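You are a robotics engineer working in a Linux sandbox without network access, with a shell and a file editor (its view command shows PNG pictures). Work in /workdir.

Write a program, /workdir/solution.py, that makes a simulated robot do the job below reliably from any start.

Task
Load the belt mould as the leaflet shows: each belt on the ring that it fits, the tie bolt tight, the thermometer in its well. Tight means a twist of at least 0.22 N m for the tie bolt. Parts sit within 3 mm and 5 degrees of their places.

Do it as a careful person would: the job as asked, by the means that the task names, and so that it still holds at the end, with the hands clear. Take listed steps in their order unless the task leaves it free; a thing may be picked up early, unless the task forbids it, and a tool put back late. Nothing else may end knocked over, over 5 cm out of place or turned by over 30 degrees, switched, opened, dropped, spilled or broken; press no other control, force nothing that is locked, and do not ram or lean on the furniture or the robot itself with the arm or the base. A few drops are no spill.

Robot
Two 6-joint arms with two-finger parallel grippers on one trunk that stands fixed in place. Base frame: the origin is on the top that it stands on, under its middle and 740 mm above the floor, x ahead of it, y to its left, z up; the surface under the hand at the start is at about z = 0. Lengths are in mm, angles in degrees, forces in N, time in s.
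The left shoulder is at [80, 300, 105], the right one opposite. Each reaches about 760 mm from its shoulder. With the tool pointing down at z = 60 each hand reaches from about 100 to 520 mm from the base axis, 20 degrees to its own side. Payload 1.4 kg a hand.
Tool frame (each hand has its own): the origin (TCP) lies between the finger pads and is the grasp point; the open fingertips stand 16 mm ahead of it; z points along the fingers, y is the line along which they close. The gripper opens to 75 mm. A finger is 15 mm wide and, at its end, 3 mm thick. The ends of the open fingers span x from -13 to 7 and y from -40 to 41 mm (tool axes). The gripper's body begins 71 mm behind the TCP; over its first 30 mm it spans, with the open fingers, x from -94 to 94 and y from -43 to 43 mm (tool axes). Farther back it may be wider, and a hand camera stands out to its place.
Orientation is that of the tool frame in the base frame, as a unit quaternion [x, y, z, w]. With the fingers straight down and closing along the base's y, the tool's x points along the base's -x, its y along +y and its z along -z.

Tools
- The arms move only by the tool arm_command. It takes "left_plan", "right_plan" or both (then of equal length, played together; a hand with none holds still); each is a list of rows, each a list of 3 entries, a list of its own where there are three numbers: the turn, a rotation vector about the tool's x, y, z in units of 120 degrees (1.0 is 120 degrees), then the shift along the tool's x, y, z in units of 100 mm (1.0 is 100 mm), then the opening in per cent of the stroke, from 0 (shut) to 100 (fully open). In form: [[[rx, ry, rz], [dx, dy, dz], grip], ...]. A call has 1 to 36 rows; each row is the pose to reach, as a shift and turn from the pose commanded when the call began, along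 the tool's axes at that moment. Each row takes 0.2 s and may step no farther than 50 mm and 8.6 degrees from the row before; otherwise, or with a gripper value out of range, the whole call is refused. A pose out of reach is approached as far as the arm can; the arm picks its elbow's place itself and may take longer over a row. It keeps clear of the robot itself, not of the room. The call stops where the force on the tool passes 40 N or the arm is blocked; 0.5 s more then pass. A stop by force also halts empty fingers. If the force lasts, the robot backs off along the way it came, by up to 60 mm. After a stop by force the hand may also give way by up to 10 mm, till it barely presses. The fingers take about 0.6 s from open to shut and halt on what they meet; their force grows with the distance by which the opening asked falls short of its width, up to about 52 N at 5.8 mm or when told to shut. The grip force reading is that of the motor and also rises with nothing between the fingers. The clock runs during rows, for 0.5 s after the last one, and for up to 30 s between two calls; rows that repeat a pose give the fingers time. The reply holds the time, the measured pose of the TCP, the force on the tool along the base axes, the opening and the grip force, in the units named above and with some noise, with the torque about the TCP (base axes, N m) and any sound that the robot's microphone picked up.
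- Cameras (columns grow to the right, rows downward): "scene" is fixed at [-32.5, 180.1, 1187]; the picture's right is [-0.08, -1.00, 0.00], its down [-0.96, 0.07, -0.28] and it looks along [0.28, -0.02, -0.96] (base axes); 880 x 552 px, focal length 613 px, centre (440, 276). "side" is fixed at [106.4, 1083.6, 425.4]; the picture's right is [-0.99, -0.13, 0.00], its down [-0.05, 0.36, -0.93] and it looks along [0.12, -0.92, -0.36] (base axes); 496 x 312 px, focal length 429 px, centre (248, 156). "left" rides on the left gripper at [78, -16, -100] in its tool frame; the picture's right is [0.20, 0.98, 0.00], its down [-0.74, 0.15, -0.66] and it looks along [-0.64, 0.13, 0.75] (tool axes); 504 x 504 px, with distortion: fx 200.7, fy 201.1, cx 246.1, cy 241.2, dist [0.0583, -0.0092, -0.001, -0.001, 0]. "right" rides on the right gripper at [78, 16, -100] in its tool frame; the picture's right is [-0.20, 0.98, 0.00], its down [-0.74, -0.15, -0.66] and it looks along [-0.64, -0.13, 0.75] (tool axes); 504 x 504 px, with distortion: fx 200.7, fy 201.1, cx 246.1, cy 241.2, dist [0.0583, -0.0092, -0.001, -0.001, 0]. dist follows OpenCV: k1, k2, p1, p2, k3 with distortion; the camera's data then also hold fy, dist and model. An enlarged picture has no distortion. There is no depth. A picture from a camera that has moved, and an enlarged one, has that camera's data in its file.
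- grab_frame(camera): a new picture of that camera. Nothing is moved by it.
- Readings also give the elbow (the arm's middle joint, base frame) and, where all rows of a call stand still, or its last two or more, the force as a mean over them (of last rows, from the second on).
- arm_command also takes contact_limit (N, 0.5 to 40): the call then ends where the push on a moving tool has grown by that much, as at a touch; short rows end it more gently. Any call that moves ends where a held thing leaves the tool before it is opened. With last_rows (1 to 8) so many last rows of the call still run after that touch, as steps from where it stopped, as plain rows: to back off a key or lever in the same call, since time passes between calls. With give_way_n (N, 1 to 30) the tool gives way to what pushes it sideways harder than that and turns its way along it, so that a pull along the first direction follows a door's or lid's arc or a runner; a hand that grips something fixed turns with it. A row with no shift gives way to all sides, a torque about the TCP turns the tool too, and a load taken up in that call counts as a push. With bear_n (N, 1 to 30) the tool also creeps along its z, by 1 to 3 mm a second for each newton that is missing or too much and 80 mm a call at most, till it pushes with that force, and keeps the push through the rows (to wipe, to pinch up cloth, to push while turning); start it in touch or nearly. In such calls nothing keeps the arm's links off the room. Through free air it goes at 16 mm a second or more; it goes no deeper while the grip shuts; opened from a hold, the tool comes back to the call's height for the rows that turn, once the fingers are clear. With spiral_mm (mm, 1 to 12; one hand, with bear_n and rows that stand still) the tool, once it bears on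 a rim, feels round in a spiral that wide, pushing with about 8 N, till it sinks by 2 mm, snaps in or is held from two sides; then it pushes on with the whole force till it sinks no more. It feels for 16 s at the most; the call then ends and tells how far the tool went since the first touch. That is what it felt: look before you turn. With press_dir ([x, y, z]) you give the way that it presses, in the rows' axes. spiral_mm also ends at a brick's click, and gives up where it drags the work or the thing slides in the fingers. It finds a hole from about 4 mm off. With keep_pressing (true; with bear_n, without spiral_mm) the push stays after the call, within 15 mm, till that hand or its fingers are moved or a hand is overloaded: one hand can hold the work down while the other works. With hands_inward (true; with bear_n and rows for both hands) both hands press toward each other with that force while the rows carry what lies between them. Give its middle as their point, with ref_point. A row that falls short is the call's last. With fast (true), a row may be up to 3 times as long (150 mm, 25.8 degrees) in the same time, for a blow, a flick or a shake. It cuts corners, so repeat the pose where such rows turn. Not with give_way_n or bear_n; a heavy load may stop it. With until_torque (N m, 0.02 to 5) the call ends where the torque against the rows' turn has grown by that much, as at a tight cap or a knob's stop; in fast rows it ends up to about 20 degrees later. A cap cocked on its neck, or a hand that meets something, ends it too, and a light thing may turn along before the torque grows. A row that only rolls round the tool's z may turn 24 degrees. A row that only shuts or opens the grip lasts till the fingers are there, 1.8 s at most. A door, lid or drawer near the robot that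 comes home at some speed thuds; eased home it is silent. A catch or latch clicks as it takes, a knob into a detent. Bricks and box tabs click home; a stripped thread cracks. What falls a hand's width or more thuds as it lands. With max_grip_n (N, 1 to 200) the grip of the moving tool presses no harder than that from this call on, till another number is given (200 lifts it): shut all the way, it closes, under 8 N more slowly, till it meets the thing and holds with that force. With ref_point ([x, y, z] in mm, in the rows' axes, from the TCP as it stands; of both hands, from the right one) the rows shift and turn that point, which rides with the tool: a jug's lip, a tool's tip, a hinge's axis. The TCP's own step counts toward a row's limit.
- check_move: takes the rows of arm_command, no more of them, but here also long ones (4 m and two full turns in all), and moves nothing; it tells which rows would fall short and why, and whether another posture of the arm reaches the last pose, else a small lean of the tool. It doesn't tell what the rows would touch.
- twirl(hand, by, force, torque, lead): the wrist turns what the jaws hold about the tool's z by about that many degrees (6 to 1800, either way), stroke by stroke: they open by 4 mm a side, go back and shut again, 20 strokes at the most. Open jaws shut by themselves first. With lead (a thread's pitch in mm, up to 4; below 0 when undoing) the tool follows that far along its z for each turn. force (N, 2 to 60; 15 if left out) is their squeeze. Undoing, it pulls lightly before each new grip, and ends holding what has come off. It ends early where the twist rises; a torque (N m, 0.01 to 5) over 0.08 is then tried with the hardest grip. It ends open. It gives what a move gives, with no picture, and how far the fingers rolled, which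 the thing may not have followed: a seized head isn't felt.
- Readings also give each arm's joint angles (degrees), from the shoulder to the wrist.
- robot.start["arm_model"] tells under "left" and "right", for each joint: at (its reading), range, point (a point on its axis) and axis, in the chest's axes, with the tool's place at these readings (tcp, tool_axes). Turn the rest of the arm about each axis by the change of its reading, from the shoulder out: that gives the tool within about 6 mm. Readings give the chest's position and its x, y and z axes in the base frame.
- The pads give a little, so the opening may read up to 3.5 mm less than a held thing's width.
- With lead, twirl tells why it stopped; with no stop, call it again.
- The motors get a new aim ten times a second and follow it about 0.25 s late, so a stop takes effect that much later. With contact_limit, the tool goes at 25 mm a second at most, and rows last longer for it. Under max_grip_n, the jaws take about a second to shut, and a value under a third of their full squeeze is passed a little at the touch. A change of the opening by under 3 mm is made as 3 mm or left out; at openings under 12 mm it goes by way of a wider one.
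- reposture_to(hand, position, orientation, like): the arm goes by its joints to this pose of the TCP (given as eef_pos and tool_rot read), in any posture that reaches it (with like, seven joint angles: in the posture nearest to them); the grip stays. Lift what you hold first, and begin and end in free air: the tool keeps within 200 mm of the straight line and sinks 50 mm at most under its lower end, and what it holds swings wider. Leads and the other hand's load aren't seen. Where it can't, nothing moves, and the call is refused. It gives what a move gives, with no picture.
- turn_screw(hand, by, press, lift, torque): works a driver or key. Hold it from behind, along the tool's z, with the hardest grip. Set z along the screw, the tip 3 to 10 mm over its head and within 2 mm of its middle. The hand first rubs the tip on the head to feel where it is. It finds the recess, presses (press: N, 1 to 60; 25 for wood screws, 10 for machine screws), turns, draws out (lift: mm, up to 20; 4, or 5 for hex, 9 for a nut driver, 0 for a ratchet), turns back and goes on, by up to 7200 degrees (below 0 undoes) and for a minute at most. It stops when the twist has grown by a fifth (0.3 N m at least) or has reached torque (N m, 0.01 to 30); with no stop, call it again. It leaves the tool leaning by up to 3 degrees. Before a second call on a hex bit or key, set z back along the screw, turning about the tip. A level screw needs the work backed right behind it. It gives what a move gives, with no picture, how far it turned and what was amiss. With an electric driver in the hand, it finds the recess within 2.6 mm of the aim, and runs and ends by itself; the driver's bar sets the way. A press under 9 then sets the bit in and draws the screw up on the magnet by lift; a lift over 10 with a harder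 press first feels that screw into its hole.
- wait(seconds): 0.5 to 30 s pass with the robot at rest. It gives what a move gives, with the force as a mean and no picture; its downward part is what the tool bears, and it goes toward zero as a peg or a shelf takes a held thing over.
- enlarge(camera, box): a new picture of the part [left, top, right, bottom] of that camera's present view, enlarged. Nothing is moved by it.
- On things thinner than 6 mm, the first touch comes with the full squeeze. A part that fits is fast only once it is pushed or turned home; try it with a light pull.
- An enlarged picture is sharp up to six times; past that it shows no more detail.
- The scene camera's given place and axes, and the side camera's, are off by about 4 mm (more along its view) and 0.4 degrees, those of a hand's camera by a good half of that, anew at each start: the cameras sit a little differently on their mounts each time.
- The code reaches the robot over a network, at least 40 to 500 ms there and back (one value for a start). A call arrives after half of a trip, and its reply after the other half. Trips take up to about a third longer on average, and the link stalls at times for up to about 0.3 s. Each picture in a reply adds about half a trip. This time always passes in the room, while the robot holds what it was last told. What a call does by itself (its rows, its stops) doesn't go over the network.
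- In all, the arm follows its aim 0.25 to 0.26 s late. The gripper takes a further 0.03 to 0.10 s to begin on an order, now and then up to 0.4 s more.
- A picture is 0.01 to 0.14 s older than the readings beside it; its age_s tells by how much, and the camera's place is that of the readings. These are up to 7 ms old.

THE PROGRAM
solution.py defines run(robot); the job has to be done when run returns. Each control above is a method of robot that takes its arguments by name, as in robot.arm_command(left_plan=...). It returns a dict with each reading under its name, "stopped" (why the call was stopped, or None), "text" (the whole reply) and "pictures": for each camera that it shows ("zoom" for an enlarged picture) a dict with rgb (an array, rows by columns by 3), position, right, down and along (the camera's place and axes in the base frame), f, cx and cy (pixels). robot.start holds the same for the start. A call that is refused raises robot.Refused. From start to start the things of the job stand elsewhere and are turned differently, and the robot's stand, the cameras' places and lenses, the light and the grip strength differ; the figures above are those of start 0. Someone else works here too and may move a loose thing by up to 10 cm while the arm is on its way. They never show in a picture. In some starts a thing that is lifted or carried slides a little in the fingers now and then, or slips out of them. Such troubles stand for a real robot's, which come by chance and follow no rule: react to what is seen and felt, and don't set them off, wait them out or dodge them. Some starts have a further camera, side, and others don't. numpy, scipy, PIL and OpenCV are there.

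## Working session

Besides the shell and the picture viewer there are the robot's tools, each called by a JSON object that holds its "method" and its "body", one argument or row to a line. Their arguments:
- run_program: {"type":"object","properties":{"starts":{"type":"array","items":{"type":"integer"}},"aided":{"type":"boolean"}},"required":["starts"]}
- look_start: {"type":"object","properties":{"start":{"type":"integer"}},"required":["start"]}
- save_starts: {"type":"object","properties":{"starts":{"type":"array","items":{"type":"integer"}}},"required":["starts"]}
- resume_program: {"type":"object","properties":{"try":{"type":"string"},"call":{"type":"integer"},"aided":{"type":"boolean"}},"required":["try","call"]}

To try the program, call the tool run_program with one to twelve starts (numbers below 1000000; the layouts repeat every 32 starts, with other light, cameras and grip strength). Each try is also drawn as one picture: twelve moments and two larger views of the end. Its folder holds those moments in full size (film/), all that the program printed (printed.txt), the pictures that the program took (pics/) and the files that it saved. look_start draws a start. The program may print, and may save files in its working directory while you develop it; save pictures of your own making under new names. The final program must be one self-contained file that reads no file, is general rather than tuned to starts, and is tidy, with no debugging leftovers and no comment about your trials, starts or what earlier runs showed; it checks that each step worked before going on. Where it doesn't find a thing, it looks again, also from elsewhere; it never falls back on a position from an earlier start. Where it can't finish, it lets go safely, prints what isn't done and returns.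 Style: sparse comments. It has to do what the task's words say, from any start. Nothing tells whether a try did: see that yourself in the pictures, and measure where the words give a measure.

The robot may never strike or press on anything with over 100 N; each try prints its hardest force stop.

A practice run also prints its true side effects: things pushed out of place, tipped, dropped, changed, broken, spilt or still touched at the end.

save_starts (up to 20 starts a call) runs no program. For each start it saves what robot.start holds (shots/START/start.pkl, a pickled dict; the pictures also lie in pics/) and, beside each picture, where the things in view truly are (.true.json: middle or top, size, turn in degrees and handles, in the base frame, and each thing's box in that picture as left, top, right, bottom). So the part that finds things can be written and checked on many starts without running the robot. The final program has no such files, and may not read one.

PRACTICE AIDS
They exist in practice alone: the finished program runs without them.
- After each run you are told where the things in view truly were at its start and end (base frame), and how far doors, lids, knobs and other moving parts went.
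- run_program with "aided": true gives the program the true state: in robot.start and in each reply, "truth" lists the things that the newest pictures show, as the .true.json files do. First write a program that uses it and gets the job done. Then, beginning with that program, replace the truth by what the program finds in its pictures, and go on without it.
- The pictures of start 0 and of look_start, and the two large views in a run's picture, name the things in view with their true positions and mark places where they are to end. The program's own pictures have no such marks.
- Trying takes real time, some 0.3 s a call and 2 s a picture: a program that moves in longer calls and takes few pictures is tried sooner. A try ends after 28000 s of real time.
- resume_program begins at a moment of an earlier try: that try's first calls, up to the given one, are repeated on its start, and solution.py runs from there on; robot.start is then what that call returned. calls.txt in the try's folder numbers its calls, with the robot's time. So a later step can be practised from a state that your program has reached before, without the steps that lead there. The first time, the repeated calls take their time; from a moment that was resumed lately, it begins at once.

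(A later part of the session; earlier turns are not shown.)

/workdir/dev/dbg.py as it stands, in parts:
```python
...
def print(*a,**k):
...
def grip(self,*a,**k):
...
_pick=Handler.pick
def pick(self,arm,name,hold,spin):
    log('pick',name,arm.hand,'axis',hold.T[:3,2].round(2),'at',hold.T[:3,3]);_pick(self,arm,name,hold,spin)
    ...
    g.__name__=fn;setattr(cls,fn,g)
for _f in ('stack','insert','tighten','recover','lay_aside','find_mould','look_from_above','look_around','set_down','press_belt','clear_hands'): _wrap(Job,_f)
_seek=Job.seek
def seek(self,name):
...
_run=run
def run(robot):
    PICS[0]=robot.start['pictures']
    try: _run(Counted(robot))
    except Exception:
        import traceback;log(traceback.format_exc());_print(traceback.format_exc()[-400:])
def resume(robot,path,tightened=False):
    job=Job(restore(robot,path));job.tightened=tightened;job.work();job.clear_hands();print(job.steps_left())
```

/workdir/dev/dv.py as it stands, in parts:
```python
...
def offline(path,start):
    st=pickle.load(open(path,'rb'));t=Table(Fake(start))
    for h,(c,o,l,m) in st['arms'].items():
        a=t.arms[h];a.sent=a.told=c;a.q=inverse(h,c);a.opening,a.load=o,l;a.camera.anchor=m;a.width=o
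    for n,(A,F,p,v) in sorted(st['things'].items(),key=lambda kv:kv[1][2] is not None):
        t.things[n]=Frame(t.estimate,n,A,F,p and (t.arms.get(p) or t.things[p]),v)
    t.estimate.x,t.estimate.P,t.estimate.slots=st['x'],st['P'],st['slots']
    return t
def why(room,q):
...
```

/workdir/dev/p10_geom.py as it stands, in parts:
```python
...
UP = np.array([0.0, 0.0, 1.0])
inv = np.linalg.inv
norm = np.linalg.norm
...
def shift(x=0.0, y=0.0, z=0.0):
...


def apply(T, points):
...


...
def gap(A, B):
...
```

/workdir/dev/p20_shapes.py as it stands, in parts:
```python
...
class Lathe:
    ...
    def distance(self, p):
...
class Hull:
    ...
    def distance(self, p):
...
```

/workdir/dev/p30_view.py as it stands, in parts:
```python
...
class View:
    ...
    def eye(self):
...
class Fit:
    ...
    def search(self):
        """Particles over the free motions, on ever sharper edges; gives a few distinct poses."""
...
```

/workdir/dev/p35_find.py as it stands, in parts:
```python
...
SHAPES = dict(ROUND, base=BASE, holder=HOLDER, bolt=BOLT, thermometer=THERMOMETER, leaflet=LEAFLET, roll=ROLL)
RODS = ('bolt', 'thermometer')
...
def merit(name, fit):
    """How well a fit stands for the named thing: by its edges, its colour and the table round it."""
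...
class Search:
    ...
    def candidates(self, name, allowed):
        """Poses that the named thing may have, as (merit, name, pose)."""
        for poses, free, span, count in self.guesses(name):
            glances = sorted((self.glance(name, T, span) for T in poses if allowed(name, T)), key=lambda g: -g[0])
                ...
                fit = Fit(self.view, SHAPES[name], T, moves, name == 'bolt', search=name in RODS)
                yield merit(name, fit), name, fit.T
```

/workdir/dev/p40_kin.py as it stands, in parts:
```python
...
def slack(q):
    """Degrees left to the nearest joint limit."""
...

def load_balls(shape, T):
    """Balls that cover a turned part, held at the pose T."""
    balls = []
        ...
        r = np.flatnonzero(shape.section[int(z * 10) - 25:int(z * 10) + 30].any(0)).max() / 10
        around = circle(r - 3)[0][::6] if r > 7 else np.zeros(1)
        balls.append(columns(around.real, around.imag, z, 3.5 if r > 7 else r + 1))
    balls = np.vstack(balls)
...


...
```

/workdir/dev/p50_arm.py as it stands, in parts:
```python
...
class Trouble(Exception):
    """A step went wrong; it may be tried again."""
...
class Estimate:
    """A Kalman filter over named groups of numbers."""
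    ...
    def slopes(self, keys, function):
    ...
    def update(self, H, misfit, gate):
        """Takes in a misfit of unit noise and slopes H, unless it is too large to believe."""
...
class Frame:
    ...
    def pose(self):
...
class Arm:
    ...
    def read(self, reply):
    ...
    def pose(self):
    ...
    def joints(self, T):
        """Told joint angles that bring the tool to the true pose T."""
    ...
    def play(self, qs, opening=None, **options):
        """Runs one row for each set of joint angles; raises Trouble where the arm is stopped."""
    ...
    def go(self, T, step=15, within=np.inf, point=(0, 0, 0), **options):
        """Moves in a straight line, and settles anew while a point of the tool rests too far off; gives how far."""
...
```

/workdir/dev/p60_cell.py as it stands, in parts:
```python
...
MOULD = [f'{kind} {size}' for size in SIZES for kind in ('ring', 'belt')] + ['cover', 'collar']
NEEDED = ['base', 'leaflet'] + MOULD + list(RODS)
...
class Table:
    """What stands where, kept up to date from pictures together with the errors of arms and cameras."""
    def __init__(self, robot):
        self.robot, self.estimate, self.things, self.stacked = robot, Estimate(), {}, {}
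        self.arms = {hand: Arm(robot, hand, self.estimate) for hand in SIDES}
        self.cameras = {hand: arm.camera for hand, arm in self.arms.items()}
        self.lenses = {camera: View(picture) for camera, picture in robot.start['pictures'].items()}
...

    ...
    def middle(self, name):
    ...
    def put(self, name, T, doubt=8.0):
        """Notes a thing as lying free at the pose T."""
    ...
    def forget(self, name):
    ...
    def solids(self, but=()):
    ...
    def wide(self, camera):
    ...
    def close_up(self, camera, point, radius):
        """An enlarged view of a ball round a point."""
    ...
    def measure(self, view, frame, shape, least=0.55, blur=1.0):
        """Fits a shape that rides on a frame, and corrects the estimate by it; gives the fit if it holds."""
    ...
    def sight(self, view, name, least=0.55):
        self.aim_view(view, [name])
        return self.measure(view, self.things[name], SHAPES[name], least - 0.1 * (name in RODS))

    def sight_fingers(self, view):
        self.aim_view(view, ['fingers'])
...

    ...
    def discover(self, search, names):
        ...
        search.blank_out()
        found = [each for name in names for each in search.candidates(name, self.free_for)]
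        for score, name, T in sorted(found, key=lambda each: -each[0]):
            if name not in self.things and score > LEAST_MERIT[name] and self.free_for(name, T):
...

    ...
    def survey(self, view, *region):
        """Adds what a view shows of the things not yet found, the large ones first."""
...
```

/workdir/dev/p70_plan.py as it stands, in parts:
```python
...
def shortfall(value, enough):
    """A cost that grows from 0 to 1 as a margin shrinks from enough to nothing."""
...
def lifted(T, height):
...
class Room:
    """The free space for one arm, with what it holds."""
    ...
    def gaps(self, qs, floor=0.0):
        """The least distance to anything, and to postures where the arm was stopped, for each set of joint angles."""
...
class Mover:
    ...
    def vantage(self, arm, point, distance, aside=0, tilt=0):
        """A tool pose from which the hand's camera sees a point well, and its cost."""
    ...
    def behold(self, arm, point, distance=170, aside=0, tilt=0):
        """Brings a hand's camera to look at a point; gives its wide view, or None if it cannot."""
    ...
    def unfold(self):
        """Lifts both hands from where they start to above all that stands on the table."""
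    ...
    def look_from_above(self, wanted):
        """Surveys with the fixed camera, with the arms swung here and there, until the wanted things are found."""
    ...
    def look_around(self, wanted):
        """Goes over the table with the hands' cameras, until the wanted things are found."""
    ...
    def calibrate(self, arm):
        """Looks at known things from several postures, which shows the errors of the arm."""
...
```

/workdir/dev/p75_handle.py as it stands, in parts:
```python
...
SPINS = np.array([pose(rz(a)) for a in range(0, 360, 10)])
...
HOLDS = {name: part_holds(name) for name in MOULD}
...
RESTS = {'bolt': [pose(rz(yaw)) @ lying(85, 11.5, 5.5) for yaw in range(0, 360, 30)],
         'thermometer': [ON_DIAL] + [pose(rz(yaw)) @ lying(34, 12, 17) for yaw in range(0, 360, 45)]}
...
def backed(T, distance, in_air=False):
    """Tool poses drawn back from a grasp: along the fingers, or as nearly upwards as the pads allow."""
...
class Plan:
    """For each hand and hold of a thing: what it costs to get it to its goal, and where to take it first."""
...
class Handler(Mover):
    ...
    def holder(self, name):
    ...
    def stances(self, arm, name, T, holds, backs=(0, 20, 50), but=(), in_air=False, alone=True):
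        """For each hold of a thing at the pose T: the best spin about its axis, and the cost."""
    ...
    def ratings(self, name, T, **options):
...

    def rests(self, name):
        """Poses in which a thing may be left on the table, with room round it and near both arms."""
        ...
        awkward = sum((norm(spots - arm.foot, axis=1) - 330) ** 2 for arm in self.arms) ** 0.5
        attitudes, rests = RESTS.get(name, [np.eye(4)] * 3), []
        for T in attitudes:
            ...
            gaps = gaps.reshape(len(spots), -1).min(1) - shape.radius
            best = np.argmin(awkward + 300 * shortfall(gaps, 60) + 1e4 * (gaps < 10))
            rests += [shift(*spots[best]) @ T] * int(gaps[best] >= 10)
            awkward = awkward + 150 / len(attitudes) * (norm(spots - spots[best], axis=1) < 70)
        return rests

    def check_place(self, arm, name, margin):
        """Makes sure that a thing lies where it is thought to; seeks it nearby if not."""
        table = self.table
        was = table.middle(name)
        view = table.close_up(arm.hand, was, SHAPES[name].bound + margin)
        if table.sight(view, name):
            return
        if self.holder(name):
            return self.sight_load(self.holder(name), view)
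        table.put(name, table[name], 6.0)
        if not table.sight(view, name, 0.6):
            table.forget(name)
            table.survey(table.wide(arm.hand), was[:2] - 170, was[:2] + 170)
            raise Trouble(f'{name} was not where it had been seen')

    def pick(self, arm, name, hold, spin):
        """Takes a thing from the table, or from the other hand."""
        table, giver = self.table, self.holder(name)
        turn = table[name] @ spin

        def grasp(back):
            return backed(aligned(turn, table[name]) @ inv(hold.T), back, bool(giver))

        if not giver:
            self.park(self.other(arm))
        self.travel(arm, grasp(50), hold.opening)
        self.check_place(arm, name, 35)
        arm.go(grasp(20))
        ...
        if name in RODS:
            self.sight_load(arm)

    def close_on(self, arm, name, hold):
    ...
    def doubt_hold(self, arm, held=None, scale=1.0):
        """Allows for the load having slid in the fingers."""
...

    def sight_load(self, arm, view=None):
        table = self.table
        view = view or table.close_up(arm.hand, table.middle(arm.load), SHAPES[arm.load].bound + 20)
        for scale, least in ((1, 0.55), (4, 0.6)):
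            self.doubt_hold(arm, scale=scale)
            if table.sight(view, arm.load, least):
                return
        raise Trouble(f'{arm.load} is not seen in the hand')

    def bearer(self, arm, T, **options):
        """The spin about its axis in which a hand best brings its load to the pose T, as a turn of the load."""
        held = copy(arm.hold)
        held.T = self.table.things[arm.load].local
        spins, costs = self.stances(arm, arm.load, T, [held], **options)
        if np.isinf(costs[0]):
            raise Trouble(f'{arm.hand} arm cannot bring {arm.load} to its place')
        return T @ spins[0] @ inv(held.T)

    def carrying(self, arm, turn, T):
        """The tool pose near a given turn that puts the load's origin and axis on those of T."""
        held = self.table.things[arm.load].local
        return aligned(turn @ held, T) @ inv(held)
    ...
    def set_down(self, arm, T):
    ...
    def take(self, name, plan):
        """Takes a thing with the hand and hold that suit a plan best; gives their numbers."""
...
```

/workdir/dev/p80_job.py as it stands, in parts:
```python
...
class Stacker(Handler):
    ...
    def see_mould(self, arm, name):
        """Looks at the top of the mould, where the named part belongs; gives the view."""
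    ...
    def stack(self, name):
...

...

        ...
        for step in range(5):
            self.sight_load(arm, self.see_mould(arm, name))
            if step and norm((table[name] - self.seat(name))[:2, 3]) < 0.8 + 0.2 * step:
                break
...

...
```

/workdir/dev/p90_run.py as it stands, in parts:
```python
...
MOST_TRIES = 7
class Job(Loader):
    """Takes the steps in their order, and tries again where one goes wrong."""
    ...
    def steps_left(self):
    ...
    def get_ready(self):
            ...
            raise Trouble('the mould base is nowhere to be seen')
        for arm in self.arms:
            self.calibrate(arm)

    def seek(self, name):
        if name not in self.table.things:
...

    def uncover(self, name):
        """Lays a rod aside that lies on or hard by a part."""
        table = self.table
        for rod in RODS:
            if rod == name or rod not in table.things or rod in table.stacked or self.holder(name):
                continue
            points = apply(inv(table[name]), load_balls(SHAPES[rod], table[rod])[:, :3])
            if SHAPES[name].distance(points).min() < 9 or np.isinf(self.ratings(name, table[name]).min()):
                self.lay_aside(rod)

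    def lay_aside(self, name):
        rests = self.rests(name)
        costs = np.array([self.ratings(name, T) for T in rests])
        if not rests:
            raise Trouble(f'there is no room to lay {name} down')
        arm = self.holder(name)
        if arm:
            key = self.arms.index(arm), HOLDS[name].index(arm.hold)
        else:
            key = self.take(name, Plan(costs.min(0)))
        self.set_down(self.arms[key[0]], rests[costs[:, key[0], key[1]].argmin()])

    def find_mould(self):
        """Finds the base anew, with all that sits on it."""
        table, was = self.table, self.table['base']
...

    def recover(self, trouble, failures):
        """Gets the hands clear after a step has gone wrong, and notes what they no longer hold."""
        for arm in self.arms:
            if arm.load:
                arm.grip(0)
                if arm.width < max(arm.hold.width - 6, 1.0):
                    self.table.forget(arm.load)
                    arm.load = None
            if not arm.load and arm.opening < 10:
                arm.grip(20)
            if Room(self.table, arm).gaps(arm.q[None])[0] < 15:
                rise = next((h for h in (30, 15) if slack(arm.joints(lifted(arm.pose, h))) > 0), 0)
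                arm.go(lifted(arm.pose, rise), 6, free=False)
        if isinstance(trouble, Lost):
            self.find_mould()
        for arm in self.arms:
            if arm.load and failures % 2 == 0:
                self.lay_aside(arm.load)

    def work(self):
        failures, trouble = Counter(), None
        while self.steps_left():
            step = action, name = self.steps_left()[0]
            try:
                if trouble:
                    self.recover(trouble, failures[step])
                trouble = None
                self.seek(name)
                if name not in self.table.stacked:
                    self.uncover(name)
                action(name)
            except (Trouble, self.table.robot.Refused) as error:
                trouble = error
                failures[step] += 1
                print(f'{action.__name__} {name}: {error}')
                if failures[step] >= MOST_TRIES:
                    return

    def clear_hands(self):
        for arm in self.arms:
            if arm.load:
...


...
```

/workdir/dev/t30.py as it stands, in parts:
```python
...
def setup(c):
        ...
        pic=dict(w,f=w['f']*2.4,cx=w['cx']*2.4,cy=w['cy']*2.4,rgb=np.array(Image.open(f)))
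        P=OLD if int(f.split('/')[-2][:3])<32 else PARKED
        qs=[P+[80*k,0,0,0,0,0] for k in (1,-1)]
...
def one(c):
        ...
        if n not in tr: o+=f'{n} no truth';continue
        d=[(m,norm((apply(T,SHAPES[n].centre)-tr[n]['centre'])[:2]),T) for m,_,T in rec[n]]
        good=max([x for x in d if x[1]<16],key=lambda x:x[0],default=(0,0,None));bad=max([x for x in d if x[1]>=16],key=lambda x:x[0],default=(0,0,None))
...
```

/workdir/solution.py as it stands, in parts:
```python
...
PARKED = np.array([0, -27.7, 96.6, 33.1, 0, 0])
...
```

```bash
cd /workdir/dev && python - <<'E'
s=open('dv.py').read()
s=s.replace("    t.estimate.x,t.estimate.P,t.estimate.slots=st['x'],st['P'],st['slots']\n    return t","    t.estimate.x,t.estimate.P,t.estimate.slots=st['x'],st['P'],st['slots'];t.stacked=st.get('stacked',{})\n    return t")
open('dv.py','w').write(s)
E
cat > t33.py <<'E'
from dv import *
for s,c in ((47,402),(48,399)):
    t=offline(f'../runs/030_start{s}/ck_{c}.pkl',s);j=Job(t);n='thermometer';T=t[n]
    print(s,'tip',T[:3,3],'axis',T[:3,2],'dial',apply(T,62*UP));
    if 'holder' in t.things: print('in holder',apply(inv(t['holder']),[T[:3,3],apply(T,62*UP)]))
    r=j.ratings(n,T);print(r.round(1))
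    for arm in j.arms:
      for h,hold in enumerate(HOLDS[n]):
        room=Room(t,arm,hold.opening,[n],True);P=T@SPINS@inv(hold.T)
        qs=np.array([arm.joints(backed(P,b)) for b in (0,20,50)]);ok=np.flatnonzero(slack(qs).min(0)>2)
        if len(ok):
            g=np.array([room.gaps(q[ok],0) for q in qs]).min(0);k=ok[g.argmax()]
            if g.max()>-6: print(arm.hand,h,round(hold.height),hold.T[:3,2].round(1),'gap %.1f'%g.max(),why(room,qs[0,k]),'y_z %.2f'%P[k,2,1])
E
python t33.py; cd ..; ./vv 030_start47 500 2 256 f11;cp m.png m2.png; ./vv 030_start48 500 2 f0 f11
```

```text
47 tip [153.68  40.2    5.36] axis [ 0.01 -1.    0.03] dial [154.53 -21.77   7.08]
in holder [[-134.84 -316.25    5.36]
 [ -73.97 -304.62    7.08]]
[[inf inf inf inf inf inf inf inf inf inf inf inf inf inf inf inf inf inf inf inf inf inf inf inf inf inf inf inf inf inf inf inf inf inf inf inf inf]
 [inf inf inf inf inf inf inf inf inf inf inf inf inf inf inf inf inf inf inf inf inf inf inf inf inf inf inf inf inf inf inf inf inf inf inf inf inf]]
left 13 62 [-1.   0.  -0.2] gap 0.2 ([(16, 'Lathe', 7), (57, 'base', 40), (63, 'Hull', 13)], 0, array([0.])) y_z 0.00
left 14 62 [-1.  0. -0.] gap -0.1 ([(35, 'Lathe', 9), (57, 'base', 40), (80, 'Hull', 13)], 0, array([-0.])) y_z 0.00
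left 15 62 [-1.   0.   0.2] gap -1.0 ([(44, 'Lathe', 9), (57, 'base', 34), (91, 'Hull', 13)], -1, array([-1.])) y_z 0.00
left 16 62 [-0.9  0.   0.3] gap -1.6 ([(47, 'Lathe', 62), (57, 'base', 34), (114, 'belt 54', 36)], -2, array([-2.])) y_z 0.00
left 17 22 [-1.  0. -0.] gap -1.2 ([(45, 'Lathe', 9), (73, 'base', 35), (92, 'Hull', 13)], -1, array([-1.])) y_z 0.00
left 19 22 [-1.   0.   0.3] gap -2.4 ([(62, 'Lathe', 10), (72, 'base', 35), (108, 'belt 42', 77)], -2, array([-2.])) y_z 0.00
left 21 22 [-0.9  0.   0.5] gap -3.2 ([(68, 'Lathe', 69), (68, 'base', 35), (97, 'belt 48', 77)], -3, array([-3.])) y_z 0.00
left 23 22 [-0.7  0.   0.7] gap -3.5 ([(66, 'base', 36), (71, 'Lathe', 68), (86, 'bolt', 13)], -3, array([-3.])) y_z 0.00
left 33 34 [-1.   0.   0.3] gap -2.1 ([(57, 'Lathe', 10), (72, 'base', 35), (114, 'belt 42', 77)], -2, array([-2.])) y_z 0.00
left 35 34 [-0.9  0.   0.5] gap -2.9 ([(66, 'Lathe', 62), (68, 'base', 35), (101, 'belt 48', 77)], -3, array([-3.])) y_z 0.00
right 0 62 [ 0.8  0.  -0.6] gap -2.3 ([(55, 'base', 61), (57, 'Lathe', 41), (128, 'belt 48', 65)], -2, array([-2.])) y_z -0.00
right 1 62 [ 0.6  0.  -0.8] gap -2.4 ([(57, 'base', 61), (59, 'Lathe', 41), (139, 'belt 48', 65)], -2, array([-2.])) y_z -0.00
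right 18 22 [1. 0. 0.] gap -1.0 ([(30, 'Lathe', 7), (72, 'base', 67), (74, 'Hull', 13)], -1, array([-1.])) y_z -0.00
right 31 34 [ 1.   0.  -0.3] gap -1.9 ([(49, 'Lathe', 10), (72, 'base', 61), (95, 'bolt', 13)], -2, array([-2.])) y_z -0.00
right 32 34 [1. 0. 0.] gap -0.7 ([(35, 'Lathe', 9), (72, 'base', 67), (74, 'Hull', 13)], -1, array([-1.])) y_z -0.00
48 tip [ 416.27 -291.28   11.49] axis [0.13 0.98 0.13] dial [ 424.3  -230.36   19.81]
in holder [[ 19.58 -26.23  11.49]
 [-41.84 -24.7   19.81]]
[[inf inf inf inf inf inf inf inf inf inf inf inf inf inf inf inf inf inf inf inf inf inf inf inf inf inf inf inf inf inf inf inf inf inf inf inf inf]
 [inf inf inf inf inf inf inf inf inf inf inf inf inf inf inf inf inf inf inf inf inf inf inf inf inf inf inf inf inf inf inf inf inf inf inf inf inf]]
left 0 62 [ 0.8  0.  -0.6] gap -4.5 ([(-4, 'holder', 31), (22, 'bolt', 10), (36, 'base', 78)], -5, array([-5.])) y_z 0.64
left 1 62 [ 0.6  0.  -0.8] gap -4.7 ([(-4, 'bolt', 10), (-4, 'holder', 18), (18, 'collar', 10)], -5, array([-5.])) y_z 0.64
left 2 62 [ 0.5  0.  -0.9] gap -4.8 ([(-5, 'holder', 27), (-1, 'bolt', 10), (22, 'collar', 10)], -4, array([-5.])) y_z 0.34
right 9 62 [-0.6  0.  -0.8] gap -4.6 ([(-4, 'holder', 46), (27, 'base', 71), (34, 'leaflet', 65)], 1, array([-4.])) y_z -0.34
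right 10 62 [-0.8  0.  -0.6] gap -4.1 ([(-4, 'holder', 45), (25, 'base', 71), (52, 'leaflet', 50)], 0, array([-4.])) y_z -0.49
right 11 62 [-0.9  0.  -0.5] gap -3.9 ([(-4, 'holder', 44), (26, 'base', 71), (55, 'leaflet', 49)], -3, array([-4.])) y_z -0.64
right 12 62 [-0.9  0.  -0.3] gap -4.2 ([(-4, 'holder', 45), (42, 'base', 71), (56, 'leaflet', 49)], -3, array([-4.])) y_z -0.64
right 13 62 [-1.   0.  -0.2] gap -4.6 ([(-5, 'holder', 45), (55, 'base', 39), (56, 'leaflet', 56)], -3, array([-5.])) y_z -0.64
right 14 62 [-1.  0. -0.] gap -4.9 ([(-5, 'holder', 45), (55, 'leaflet', 56), (67, 'base', 39)], -4, array([-5.])) y_z -0.64
right 15 62 [-1.   0.   0.2] gap -5.3 ([(-5, 'holder', 45), (55, 'leaflet', 56), (80, 'base', 39)], -4, array([-5.])) y_z -0.64
right 16 62 [-0.9  0.   0.3] gap -5.1 ([(-5, 'holder', 45), (56, 'leaflet', 56), (92, 'base', 39)], -5, array([-5.])) y_z -0.64
right 17 22 [-1.  0. -0.] gap -0.7 ([(-1, 'holder', 30), (75, 'leaflet', 53), (110, 'base', 39)], 3, array([-1.])) y_z -0.49
right 18 22 [1. 0. 0.] gap -0.8 ([(-1, 'holder', 43), (85, 'leaflet', 43), (137, 'base', 78)], 4, array([-1.])) y_z 0.49
right 19 22 [-1.   0.   0.3] gap -1.2 ([(-1, 'holder', 17), (78, 'leaflet', 53), (129, 'base', 39)], 2, array([-1.])) y_z -0.49
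right 20 22 [1.  0.  0.3] gap -0.6 ([(-1, 'holder', 56), (84, 'leaflet', 43), (164, 'base', 0)], 3, array([-1.])) y_z 0.49
right 21 22 [-0.9  0.   0.5] gap -1.7 ([(-2, 'holder', 17), (84, 'leaflet', 25), (150, 'base', 39)], 1, array([-2.])) y_z -0.49
right 22 22 [0.9 0.  0.5] gap -0.8 ([(-1, 'holder', 49), (83, 'leaflet', 43), (167, 'base', 0)], 1, array([-1.])) y_z 0.49
right 31 34 [ 1.   0.  -0.3] gap -0.1 ([(0, 'holder', 17), (71, 'leaflet', 21), (101, 'base', 78)], 6, array([-0.])) y_z 0.34
right 32 34 [1. 0. 0.] gap 0.4 ([(0, 'holder', 43), (73, 'leaflet', 43), (136, 'base', 78)], 6, array([0.])) y_z 0.34
right 33 34 [-1.   0.   0.3] gap -1.1 ([(-1, 'holder', 43), (70, 'leaflet', 51), (130, 'base', 38)], 5, array([-1.])) y_z -0.34
right 34 34 [1.  0.  0.3] gap 0.5 ([(0, 'holder', 23), (72, 'leaflet', 43), (160, 'base', 43)], 6, array([0.])) y_z 0.34
right 35 34 [-0.9  0.   0.5] gap -1.7 ([(-2, 'holder', 43), (73, 'leaflet', 51), (147, 'base', 38)], 4, array([-2.])) y_z -0.34
right 36 34 [0.9 0.  0.5] gap -0.2 ([(0, 'holder', 41), (73, 'leaflet', 17), (160, 'base', 43)], 6, array([-0.])) y_z 0.34Traceback (most recent call last):
  File "/workdir/./vv", line 12, in <module>
    ims=[Image.open(f).convert('RGB') for f in fs];ims=[i.resize((w,w*i.height//i.width),Image.LANCZOS) for i in ims]
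         ~~~~~~~~~~^^^
    fp = builtins.open(filename, "rb")
FileNotFoundError: [Errno 2] No such file or directory: '/workdir/runs/030_start47/v256.jpg'
```

View /workdir/m2.png

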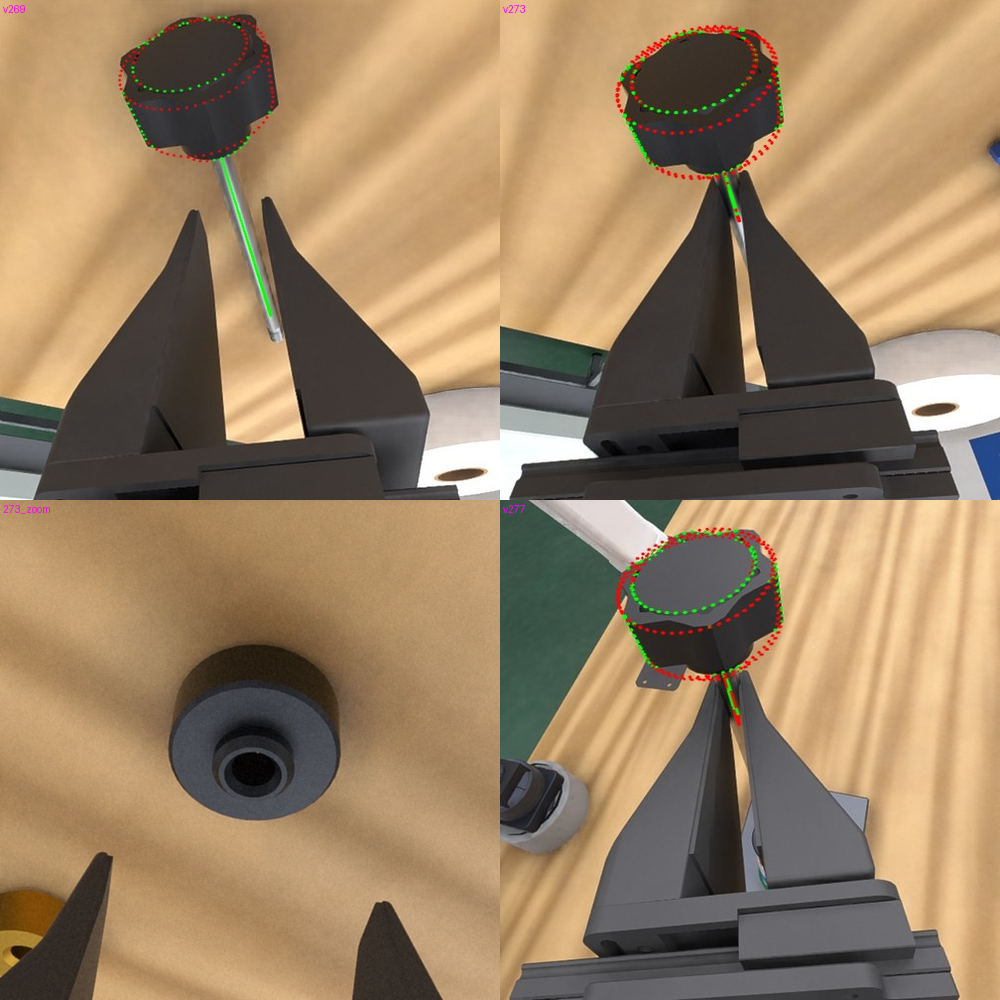

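```bash
cd /workdir/dev && sed -i 's/    else: fs.append(r+.\/v%03d.jpg.%int(a))/    else: fs+=glob.glob(r+"\/v%03d.jpg"%int(a))/' ../vv && sed -i 's/^r=glob/import os;os.path.exists("\/workdir\/m.png") and os.remove("\/workdir\/m.png")\nr=glob/' ../vv && python - <<'E'
s=open('p60_cell.py').read()
s=s.replace('''        return self.measure(view, self.things[name], SHAPES[name], least - 0.1 * (name in RODS))

''','''        fit = self.measure(view, self.things[name], SHAPES[name], least - 0.1 * (name in RODS))
        if fit and name in RODS and not self.things[name].parent:
            self.bed_down(name)
        return fit

    def bed_down(self, name):
        """Corrects the pose of a loose rod, whose height is hard to see, so that it rests on something."""
        balls = load_balls(SHAPES[name], np.eye(4), 4)
        under = self.solids([name, *(arm.load for arm in self.arms.values())])

        def clearance():
            centres = apply(self[name], balls[:, :3])
            gaps = [centres[:, 2]] + [shape.distance(apply(inv(T), centres)) for shape, T in under]
            return np.min(np.min(gaps, 0) - balls[:, 3] + 0.5, keepdims=True) / 1.2

        self.estimate.update(self.estimate.slopes([name], clearance), clearance, 12.0)

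''')
s=s.replace('''        self.robot, self.estimate, self.things, self.stacked = robot, Estimate(), {}, {}
''','''        self.robot, self.estimate, self.things, self.stacked = robot, Estimate(), {}, {}
        self.mirages = []
''')
s=s.replace('''        found = [each for name in names for each in search.candidates(name, self.free_for)]
''','''        found = [(score - 0.12 * sum(name == other and gap(T, S)[0] < 25 for other, S in self.mirages), name, T)
                 for name in names for score, T in search.candidates(name, self.free_for)]
''')
open('p60_cell.py','w').write(s)
s=open('p35_find.py').read()
s=s.replace("as (merit, name, pose).","each with its merit.").replace("yield merit(name, fit), name, fit.T","yield merit(name, fit), fit.T")
open('p35_find.py','w').write(s)
s=open('t30.py').read()
s=s.replace("for m,_,T in rec[n]","for m,T in rec[n]").replace("else PARKED","else np.array([0,-3,60,45,0,0])")
open('t30.py','w').write(s)
s=open('p40_kin.py').read()
s=s.replace("def load_balls(shape, T):","def load_balls(shape, T, every=6):").replace("[0][::6] if","[0][::every] if")
open('p40_kin.py','w').write(s)

s=open('p75_handle.py').read()
a=s.index("    def check_place(");b=s.index("    def pick(")
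s=s[:a]+'''    def check_place(self, arm, name, margin):
        """Makes sure that a thing lies where it is thought to; seeks it nearby if not."""
        table = self.table
        was = table.middle(name)
        view = table.close_up(arm.hand, was, SHAPES[name].bound + margin)
        if table.sight(view, name):
            return
        if self.holder(name):
            self.sight_load(self.holder(name), view)
            return
        table.put(name, table[name], 6.0)
        if not table.sight(view, name, 0.6):
            had = table[name]
            table.forget(name)
            table.survey(table.wide(arm.hand), was[:2] - 170, was[:2] + 170)
            if name not in table.things:
                table.mirages.append((name, had))
            raise Trouble(f'{name} was not where it had been seen')

    def inspect(self, name, aside=0):
        """Has a near look at a thing that lies on the table."""
        point = self.table.middle(name)
        arm = min(self.arms, key=lambda each: self.vantage(each, point, 170, aside)[1])
        if self.behold(arm, point, 170, aside):
            self.check_place(arm, name, 45)

'''+s[b:]
a=s.index("    def sight_load(");b=s.index("    def bearer(")
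s=s[:a]+'''    def sight_load(self, arm, view=None):
        """Looks how a thing sits in the hand; tells whether it could be seen."""
        table = self.table
        view = view or table.close_up(arm.hand, table.middle(arm.load), SHAPES[arm.load].bound + 20)
        for scale, least in ((1, 0.55), (4, 0.6)):
            self.doubt_hold(arm, scale=scale)
            if table.sight(view, arm.load, least):
                return True
        self.doubt_hold(arm, scale=2)
        self.feel_load(arm)
        return False

    def feel_load(self, arm):
        name = arm.load
        arm.grip(0)
        if arm.width < max(arm.hold.width - 6, 1.0):
            arm.load = None
            self.table.forget(name)
            raise Trouble(f'{name} has slipped out of the hand')

'''+s[b:]
s=s.replace('''        self.sight_load(arm)
        arm.go(self.carrying(arm, turn, T), 5, 2.0''','''        spare = 0 if self.sight_load(arm) else 2
        arm.go(self.carrying(arm, turn, lifted(T, spare)), 5, 2.0''')
open('p75_handle.py','w').write(s)

s=open('p80_job.py').read()
s=s.replace('''            self.sight_load(arm, self.see_mould(arm, name))
''','''            if not (self.sight_load(arm, self.see_mould(arm, name)) or self.sight_load(arm)):
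                raise Trouble(f'{name} is not seen in the hand')
''')
open('p80_job.py','w').write(s)

s=open('p90_run.py').read()
s=s.replace('''        for arm in self.arms:
            self.calibrate(arm)
''','''        for arm in self.arms:
            self.calibrate(arm)
        self.look_around([*MOULD, *RODS])
''')
a=s.index("    def uncover(");b=s.index("    def lay_aside(")
s=s[:a]+'''    def uncover(self, name):
        """Lays aside what lies on a thing, or keeps the hands from it."""
        table = self.table
        near = [other for other in [*RODS, *MOULD] if other != name and other in table.things
                and not table.things[other].parent and norm(table.middle(other) - table.middle(name)) < 200]
        for other in near[:]:
            points = apply(inv(table[name]), load_balls(SHAPES[other], table[other])[:, :3])
            if other in RODS and name not in RODS and SHAPES[name].distance(points).min() < 9:
                self.lay_aside(other)
                near.remove(other)
        if np.isinf(self.ratings(name, table[name]).min()):
            self.inspect(name)
        for other in near:
            if np.isfinite(self.ratings(name, table[name]).min()):
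                return
            if np.isfinite(self.ratings(name, table[name], but=[other]).min()):
                self.lay_aside(other)

'''+s[b:]
a=s.index("    def recover(");b=s.index("    def clear_hands(")
s=s[:a]+'''    def recover(self, trouble, failures):
        """Gets the hands clear after a step has gone wrong, and notes what they no longer hold."""
        for arm in self.arms:
            way_back, stuck_at = arm.way_back, arm.q
            if arm.load:
                self.feel_load(arm)
            elif arm.opening < 10:
                arm.grip(20)
            if way_back:
                arm.mishaps.append(stuck_at)
                arm.play(way_back)
            elif Room(self.table, arm).gaps(arm.q[None])[0] < 15:
                rise = next((h for h in (30, 15) if slack(arm.joints(lifted(arm.pose, h))) > 0), 0)
                arm.go(lifted(arm.pose, rise), 6, free=False)
        if isinstance(trouble, Lost):
            self.find_mould()
        for arm in self.arms:
            if arm.load and failures % 2 == 0:
                self.lay_aside(arm.load)

    def persist(self, action, *arguments):
        """Does something, and tries again where it goes wrong."""
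        trouble = None
        for failures in range(MOST_TRIES):
            try:
                if trouble:
                    self.recover(trouble, failures)
                action(*arguments)
            except (Trouble, self.table.robot.Refused) as error:
                trouble = error
                print(error)
            else:
                for arm in self.arms:
                    arm.mishaps.clear()
                return True
        return False

    def take_step(self):
        action, name = self.steps_left()[0]
        self.seek(name)
        if not self.table.things[name].parent:
            self.uncover(name)
        action(name)

'''+s[b:]
a=s.index("def run(")
s=s[:a]+'''def run(robot):
    job = Job(Table(robot))
    going = job.persist(job.get_ready)
    while going and job.steps_left():
        going = job.persist(job.take_step)
    job.persist(job.clear_hands)
    left = [f'{action.__name__} {name}' for action, name in job.steps_left()]
    print('Not done: ' + ', '.join(left) if left else 'The mould is loaded.')
'''
open('p90_run.py','w').write(s)
s=open('dbg.py').read()
s=s.replace("job.work();job.clear_hands();print(job.steps_left())","\n    while job.steps_left() and job.persist(job.take_step): pass\n    job.persist(job.clear_hands);print([(a.__name__,n) for a,n in job.steps_left()])").replace("job.tightened=tightened;\n","job.tightened=tightened\n")
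s=s.replace("'press_belt','clear_hands')","'press_belt','clear_hands','inspect')")
open('dbg.py','w').write(s)
E
sed -n '/def get_ready/,/def seek/p' p90_run.py; tail -5 dbg.py
```

```text
    def get_ready(self):
        self.unfold()
        self.look_from_above(NEEDED)
        if 'base' not in self.table.things:
            raise Trouble('the mould base is nowhere to be seen')
        for arm in self.arms:
            self.calibrate(arm)
        self.look_around([*MOULD, *RODS])

    def seek(self, name):
        import traceback;log(traceback.format_exc());_print(traceback.format_exc()[-400:])
def resume(robot,path,tightened=False):
    job=Job(restore(robot,path));job.tightened=tightened
    while job.steps_left() and job.persist(job.take_step): pass
    job.persist(job.clear_hands);print([(a.__name__,n) for a,n in job.steps_left()])
```

```bash
cd /workdir/dev && python - <<'E'
s=open('p90_run.py').read()
s=s.replace('''        self.unfold()
        self.look_from_above(NEEDED)''','''        self.look_from_above(NEEDED)''')
s=s.replace('''    going = job.persist(job.get_ready)''','''    going = job.persist(job.unfold) and job.persist(job.get_ready)''')
s=s.replace("                arm.grip(20)\n","                arm.grip(arm.width + 20)\n")
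a=s.index("    def lay_aside(");b=s.index("    def find_mould(")
s=s[:a]+'''    def lay_aside(self, name):
        rests, arm = self.rests(name), self.holder(name)
        costs = np.array([self.ratings(name, T) for T in rests])
        if arm:
            a, h = self.arms.index(arm), HOLDS[name].index(arm.hold)
        else:
            a, h = self.take(name, Plan(costs.min(0)))
        if np.isfinite(costs[:, a, h]).any():
            return self.set_down(self.arms[a], rests[costs[:, a, h].argmin()])
        as_held = pose(self.table[name][:3, :3])
        balls = load_balls(SHAPES[name], as_held)
        self.set_down(self.arms[a], self.rests(name, [lifted(as_held, (balls[:, 3] - balls[:, 2]).max())])[0])

'''+s[b:]
open('p90_run.py','w').write(s)
s=open('p75_handle.py').read()
s=s.replace("    def rests(self, name):","    def rests(self, name, attitudes=None):")
s=s.replace("attitudes, rests = RESTS.get(name, [np.eye(4)] * 3), []","attitudes, rests = attitudes or RESTS.get(name, [np.eye(4)] * 3), []")
s=s.replace('''            best = np.argmin(awkward + 300 * shortfall(gaps, 60) + 1e4 * (gaps < 10))
            rests += [shift(*spots[best]) @ T] * int(gaps[best] >= 10)
''','''            best = np.argmin(awkward + 300 * shortfall(gaps, 60) + 3000 * shortfall(gaps, 20))
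            rests.append(shift(*spots[best]) @ T)
''')
open('p75_handle.py','w').write(s)
E
cat > t34.py <<'E'
from dv import *
for s,c,n in ((47,402,'thermometer'),(48,399,'thermometer'),(46,None,'belt 60'),(50,None,'cover'),(41,None,'belt 42')):
    c=c or max(int(f.split('_')[-1][:-4]) for f in glob.glob(f'../runs/030_start{s}/ck_*'))
    t=offline(f'../runs/030_start{s}/ck_{c}.pkl',s);j=Job(t)
    if n in RODS:
        t.put(n,t[n],4);t.bed_down(n);T=t[n];print(s,'tip',T[:3,3],'axis',T[:3,2],'dial',apply(T,62*UP))
    t0=time.time();r=j.ratings(n,t[n]);print(s,n,t[n][:3,3],r.min(1),np.isfinite(r).sum(1),time.time()-t0)
    a,h=np.unravel_index(r.argmin(),r.shape);arm=j.arms[a];sp,_=j.stances(arm,n,t[n],HOLDS[n]);q=arm.joints(t[n]@sp[h]@inv(HOLDS[n][h].T))
    print('   ',arm.hand,q.round(),why(Room(t,arm,HOLDS[n][h].opening,[n],True),q))
E
python t34.py; cd ..; ./mk e0
```

```text
47 tip [153.68  39.93  10.21] axis [ 0.01 -0.99  0.13] dial [154.53 -21.55  18.19]
47 thermometer [153.68  39.93  10.21] [0.12 0.47] [9 6] 0.021752357482910156
    left [-74.  19. 103.  52.  -4.  16.] ([(39, 'Lathe', 9), (63, 'base', 33), (92, 'Hull', 69)], 10, array([10.]))
48 tip [ 416.23 -291.58    8.21] axis [ 0.13  0.99 -0.01] dial [ 424.33 -230.12    7.57]
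48 thermometer [ 416.23 -291.58    8.21] [inf inf] [0 0] 0.014393329620361328/workdir/dev/p20_shapes.py:29: RuntimeWarning: invalid value encountered in cast
  return self.section[z.astype(int), r.astype(int)]
Traceback (most recent call last):
  File "/workdir/dev/t34.py", line 9, in <module>
    print('   ',arm.hand,q.round(),why(Room(t,arm,HOLDS[n][h].opening,[n],True),q))
                                   ~~~^^^^^^^^^^^^^^^^^^^^^^^^^^^^^^^^^^^^^^^^^^^^
  File "/workdir/dev/dv.py", line 51, in why
    d=sh.distance(apply(inv(T),c))-r;o.append((round(d.min()),next((n for n,x in SHAPES.items() if x is sh),type(sh).__name__),int(d.argmin())))
      ~~~~~~~~~~~^^^^^^^^^^^^^^^^^
  File "/workdir/dev/p20_shapes.py", line 121, in distance
    return np.min([shape.distance(apply(back, p)) for shape, _, back in self.members], 0)
                   ~~~~~~~~~~~~~~^^^^^^^^^^^^^^^^
  File "/workdir/dev/p20_shapes.py", line 63, in distance
    return norm(d - t[..., None] * side, axis=-1).min(1) * np.where(self.inside(p), -1, 1)
                                                                    ~~~~~~~~~~~^^^
  File "/workdir/dev/p20_shapes.py", line 29, in inside
    return self.section[z.astype(int), r.astype(int)]
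           ~~~~~~~~~~~~^^^^^^^^^^^^^^^^^^^^^^^^^^^^^^
IndexError: index -9223372036854775808 is out of bounds for axis 0 with size 55
```

```bash
cd /workdir/dev && python - <<'E'
s=open('p60_cell.py').read()
a=s.index("        balls = load_balls(SHAPES[name], np.eye(4), 4)");b=s.index("    def sight_fingers")
s=s[:a]+'''        balls = load_balls(SHAPES[name], np.eye(4), 4)
        under = apply(self[name], balls[:, :3]) * [1, 1, 0] + 5 * UP
        sure, possible = np.zeros((2, len(balls)))
        for other in self.things:
            top = {'holder': 12, 'belt': 12, 'base': 18}.get(other.split()[0], 0)
            beside = SHAPES[other].distance(apply(inv(self[other]), under))
            sure, possible = np.maximum(sure, top * (beside < -3)), np.maximum(possible, top * (beside < 5))

        def misfit():
            heights = apply(self[name], balls[:, :3])[:, 2] - balls[:, 3] + 0.5
            return np.array([min((heights - sure).min(), 0) + max((heights - possible).min(), 0)])

        self.estimate.update(self.estimate.slopes([name], misfit), misfit, 12.0)

'''+s[b:]
open('p60_cell.py','w').write(s)
E
python t34.py; cd ..; ./mk e0
```

```text
47 tip [153.68  39.91  10.38] axis [ 0.01 -0.99  0.13] dial [154.53 -21.54  18.58]
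47 thermometer [153.68  39.91  10.38] [0.12 0.47] [9 6] 0.022936105728149414
    left [-75.  28.  92.  64.  -1.  15.] ([(31, 'Lathe', 7), (63, 'base', 29), (76, 'Hull', 69)], 12, array([12.]))
48 tip [ 416.36 -290.61   16.11] axis [0.13 0.96 0.24] dial [ 424.22 -230.92   30.93]
48 thermometer [ 416.36 -290.61   16.11] [ inf 2.65] [0 8] 0.12027597427368164
    right [ -5.  14. 116.  41.  11.  92.] ([(6, 'holder', 56), (73, 'leaflet', 17), (160, 'base', 78)], 16, array([6.]))
46 belt 60 [  -0.77 -187.84    0.  ] [inf 0.3] [ 0 30] 0.2574012279510498
    right [121. -24. 145.  54.  -2.  36.] ([(55, 'Lathe', 13), (98, 'holder', 0), (126, 'roll', 0)], 7, array([7.]))
50 cover [ 13.71 431.83   0.  ] [0.25  inf] [11  0] 0.08363080024719238
    left [115. -17. 143.  56.  -2. -22.] ([(82, 'base', 0), (89, 'belt 36', 78), (89, 'belt 42', 78)], 3, array([3.]))
41 belt 42 [ 148.27 -173.57    0.  ] [0.22 0.19] [31 36] 0.17368721961975098
    right [ 54. -16. 141.  53.  -1.  23.] ([(74, 'base', 39), (75, 'ring 42', 70), (76, 'belt 48', 70)], 7, array([7.]))
```

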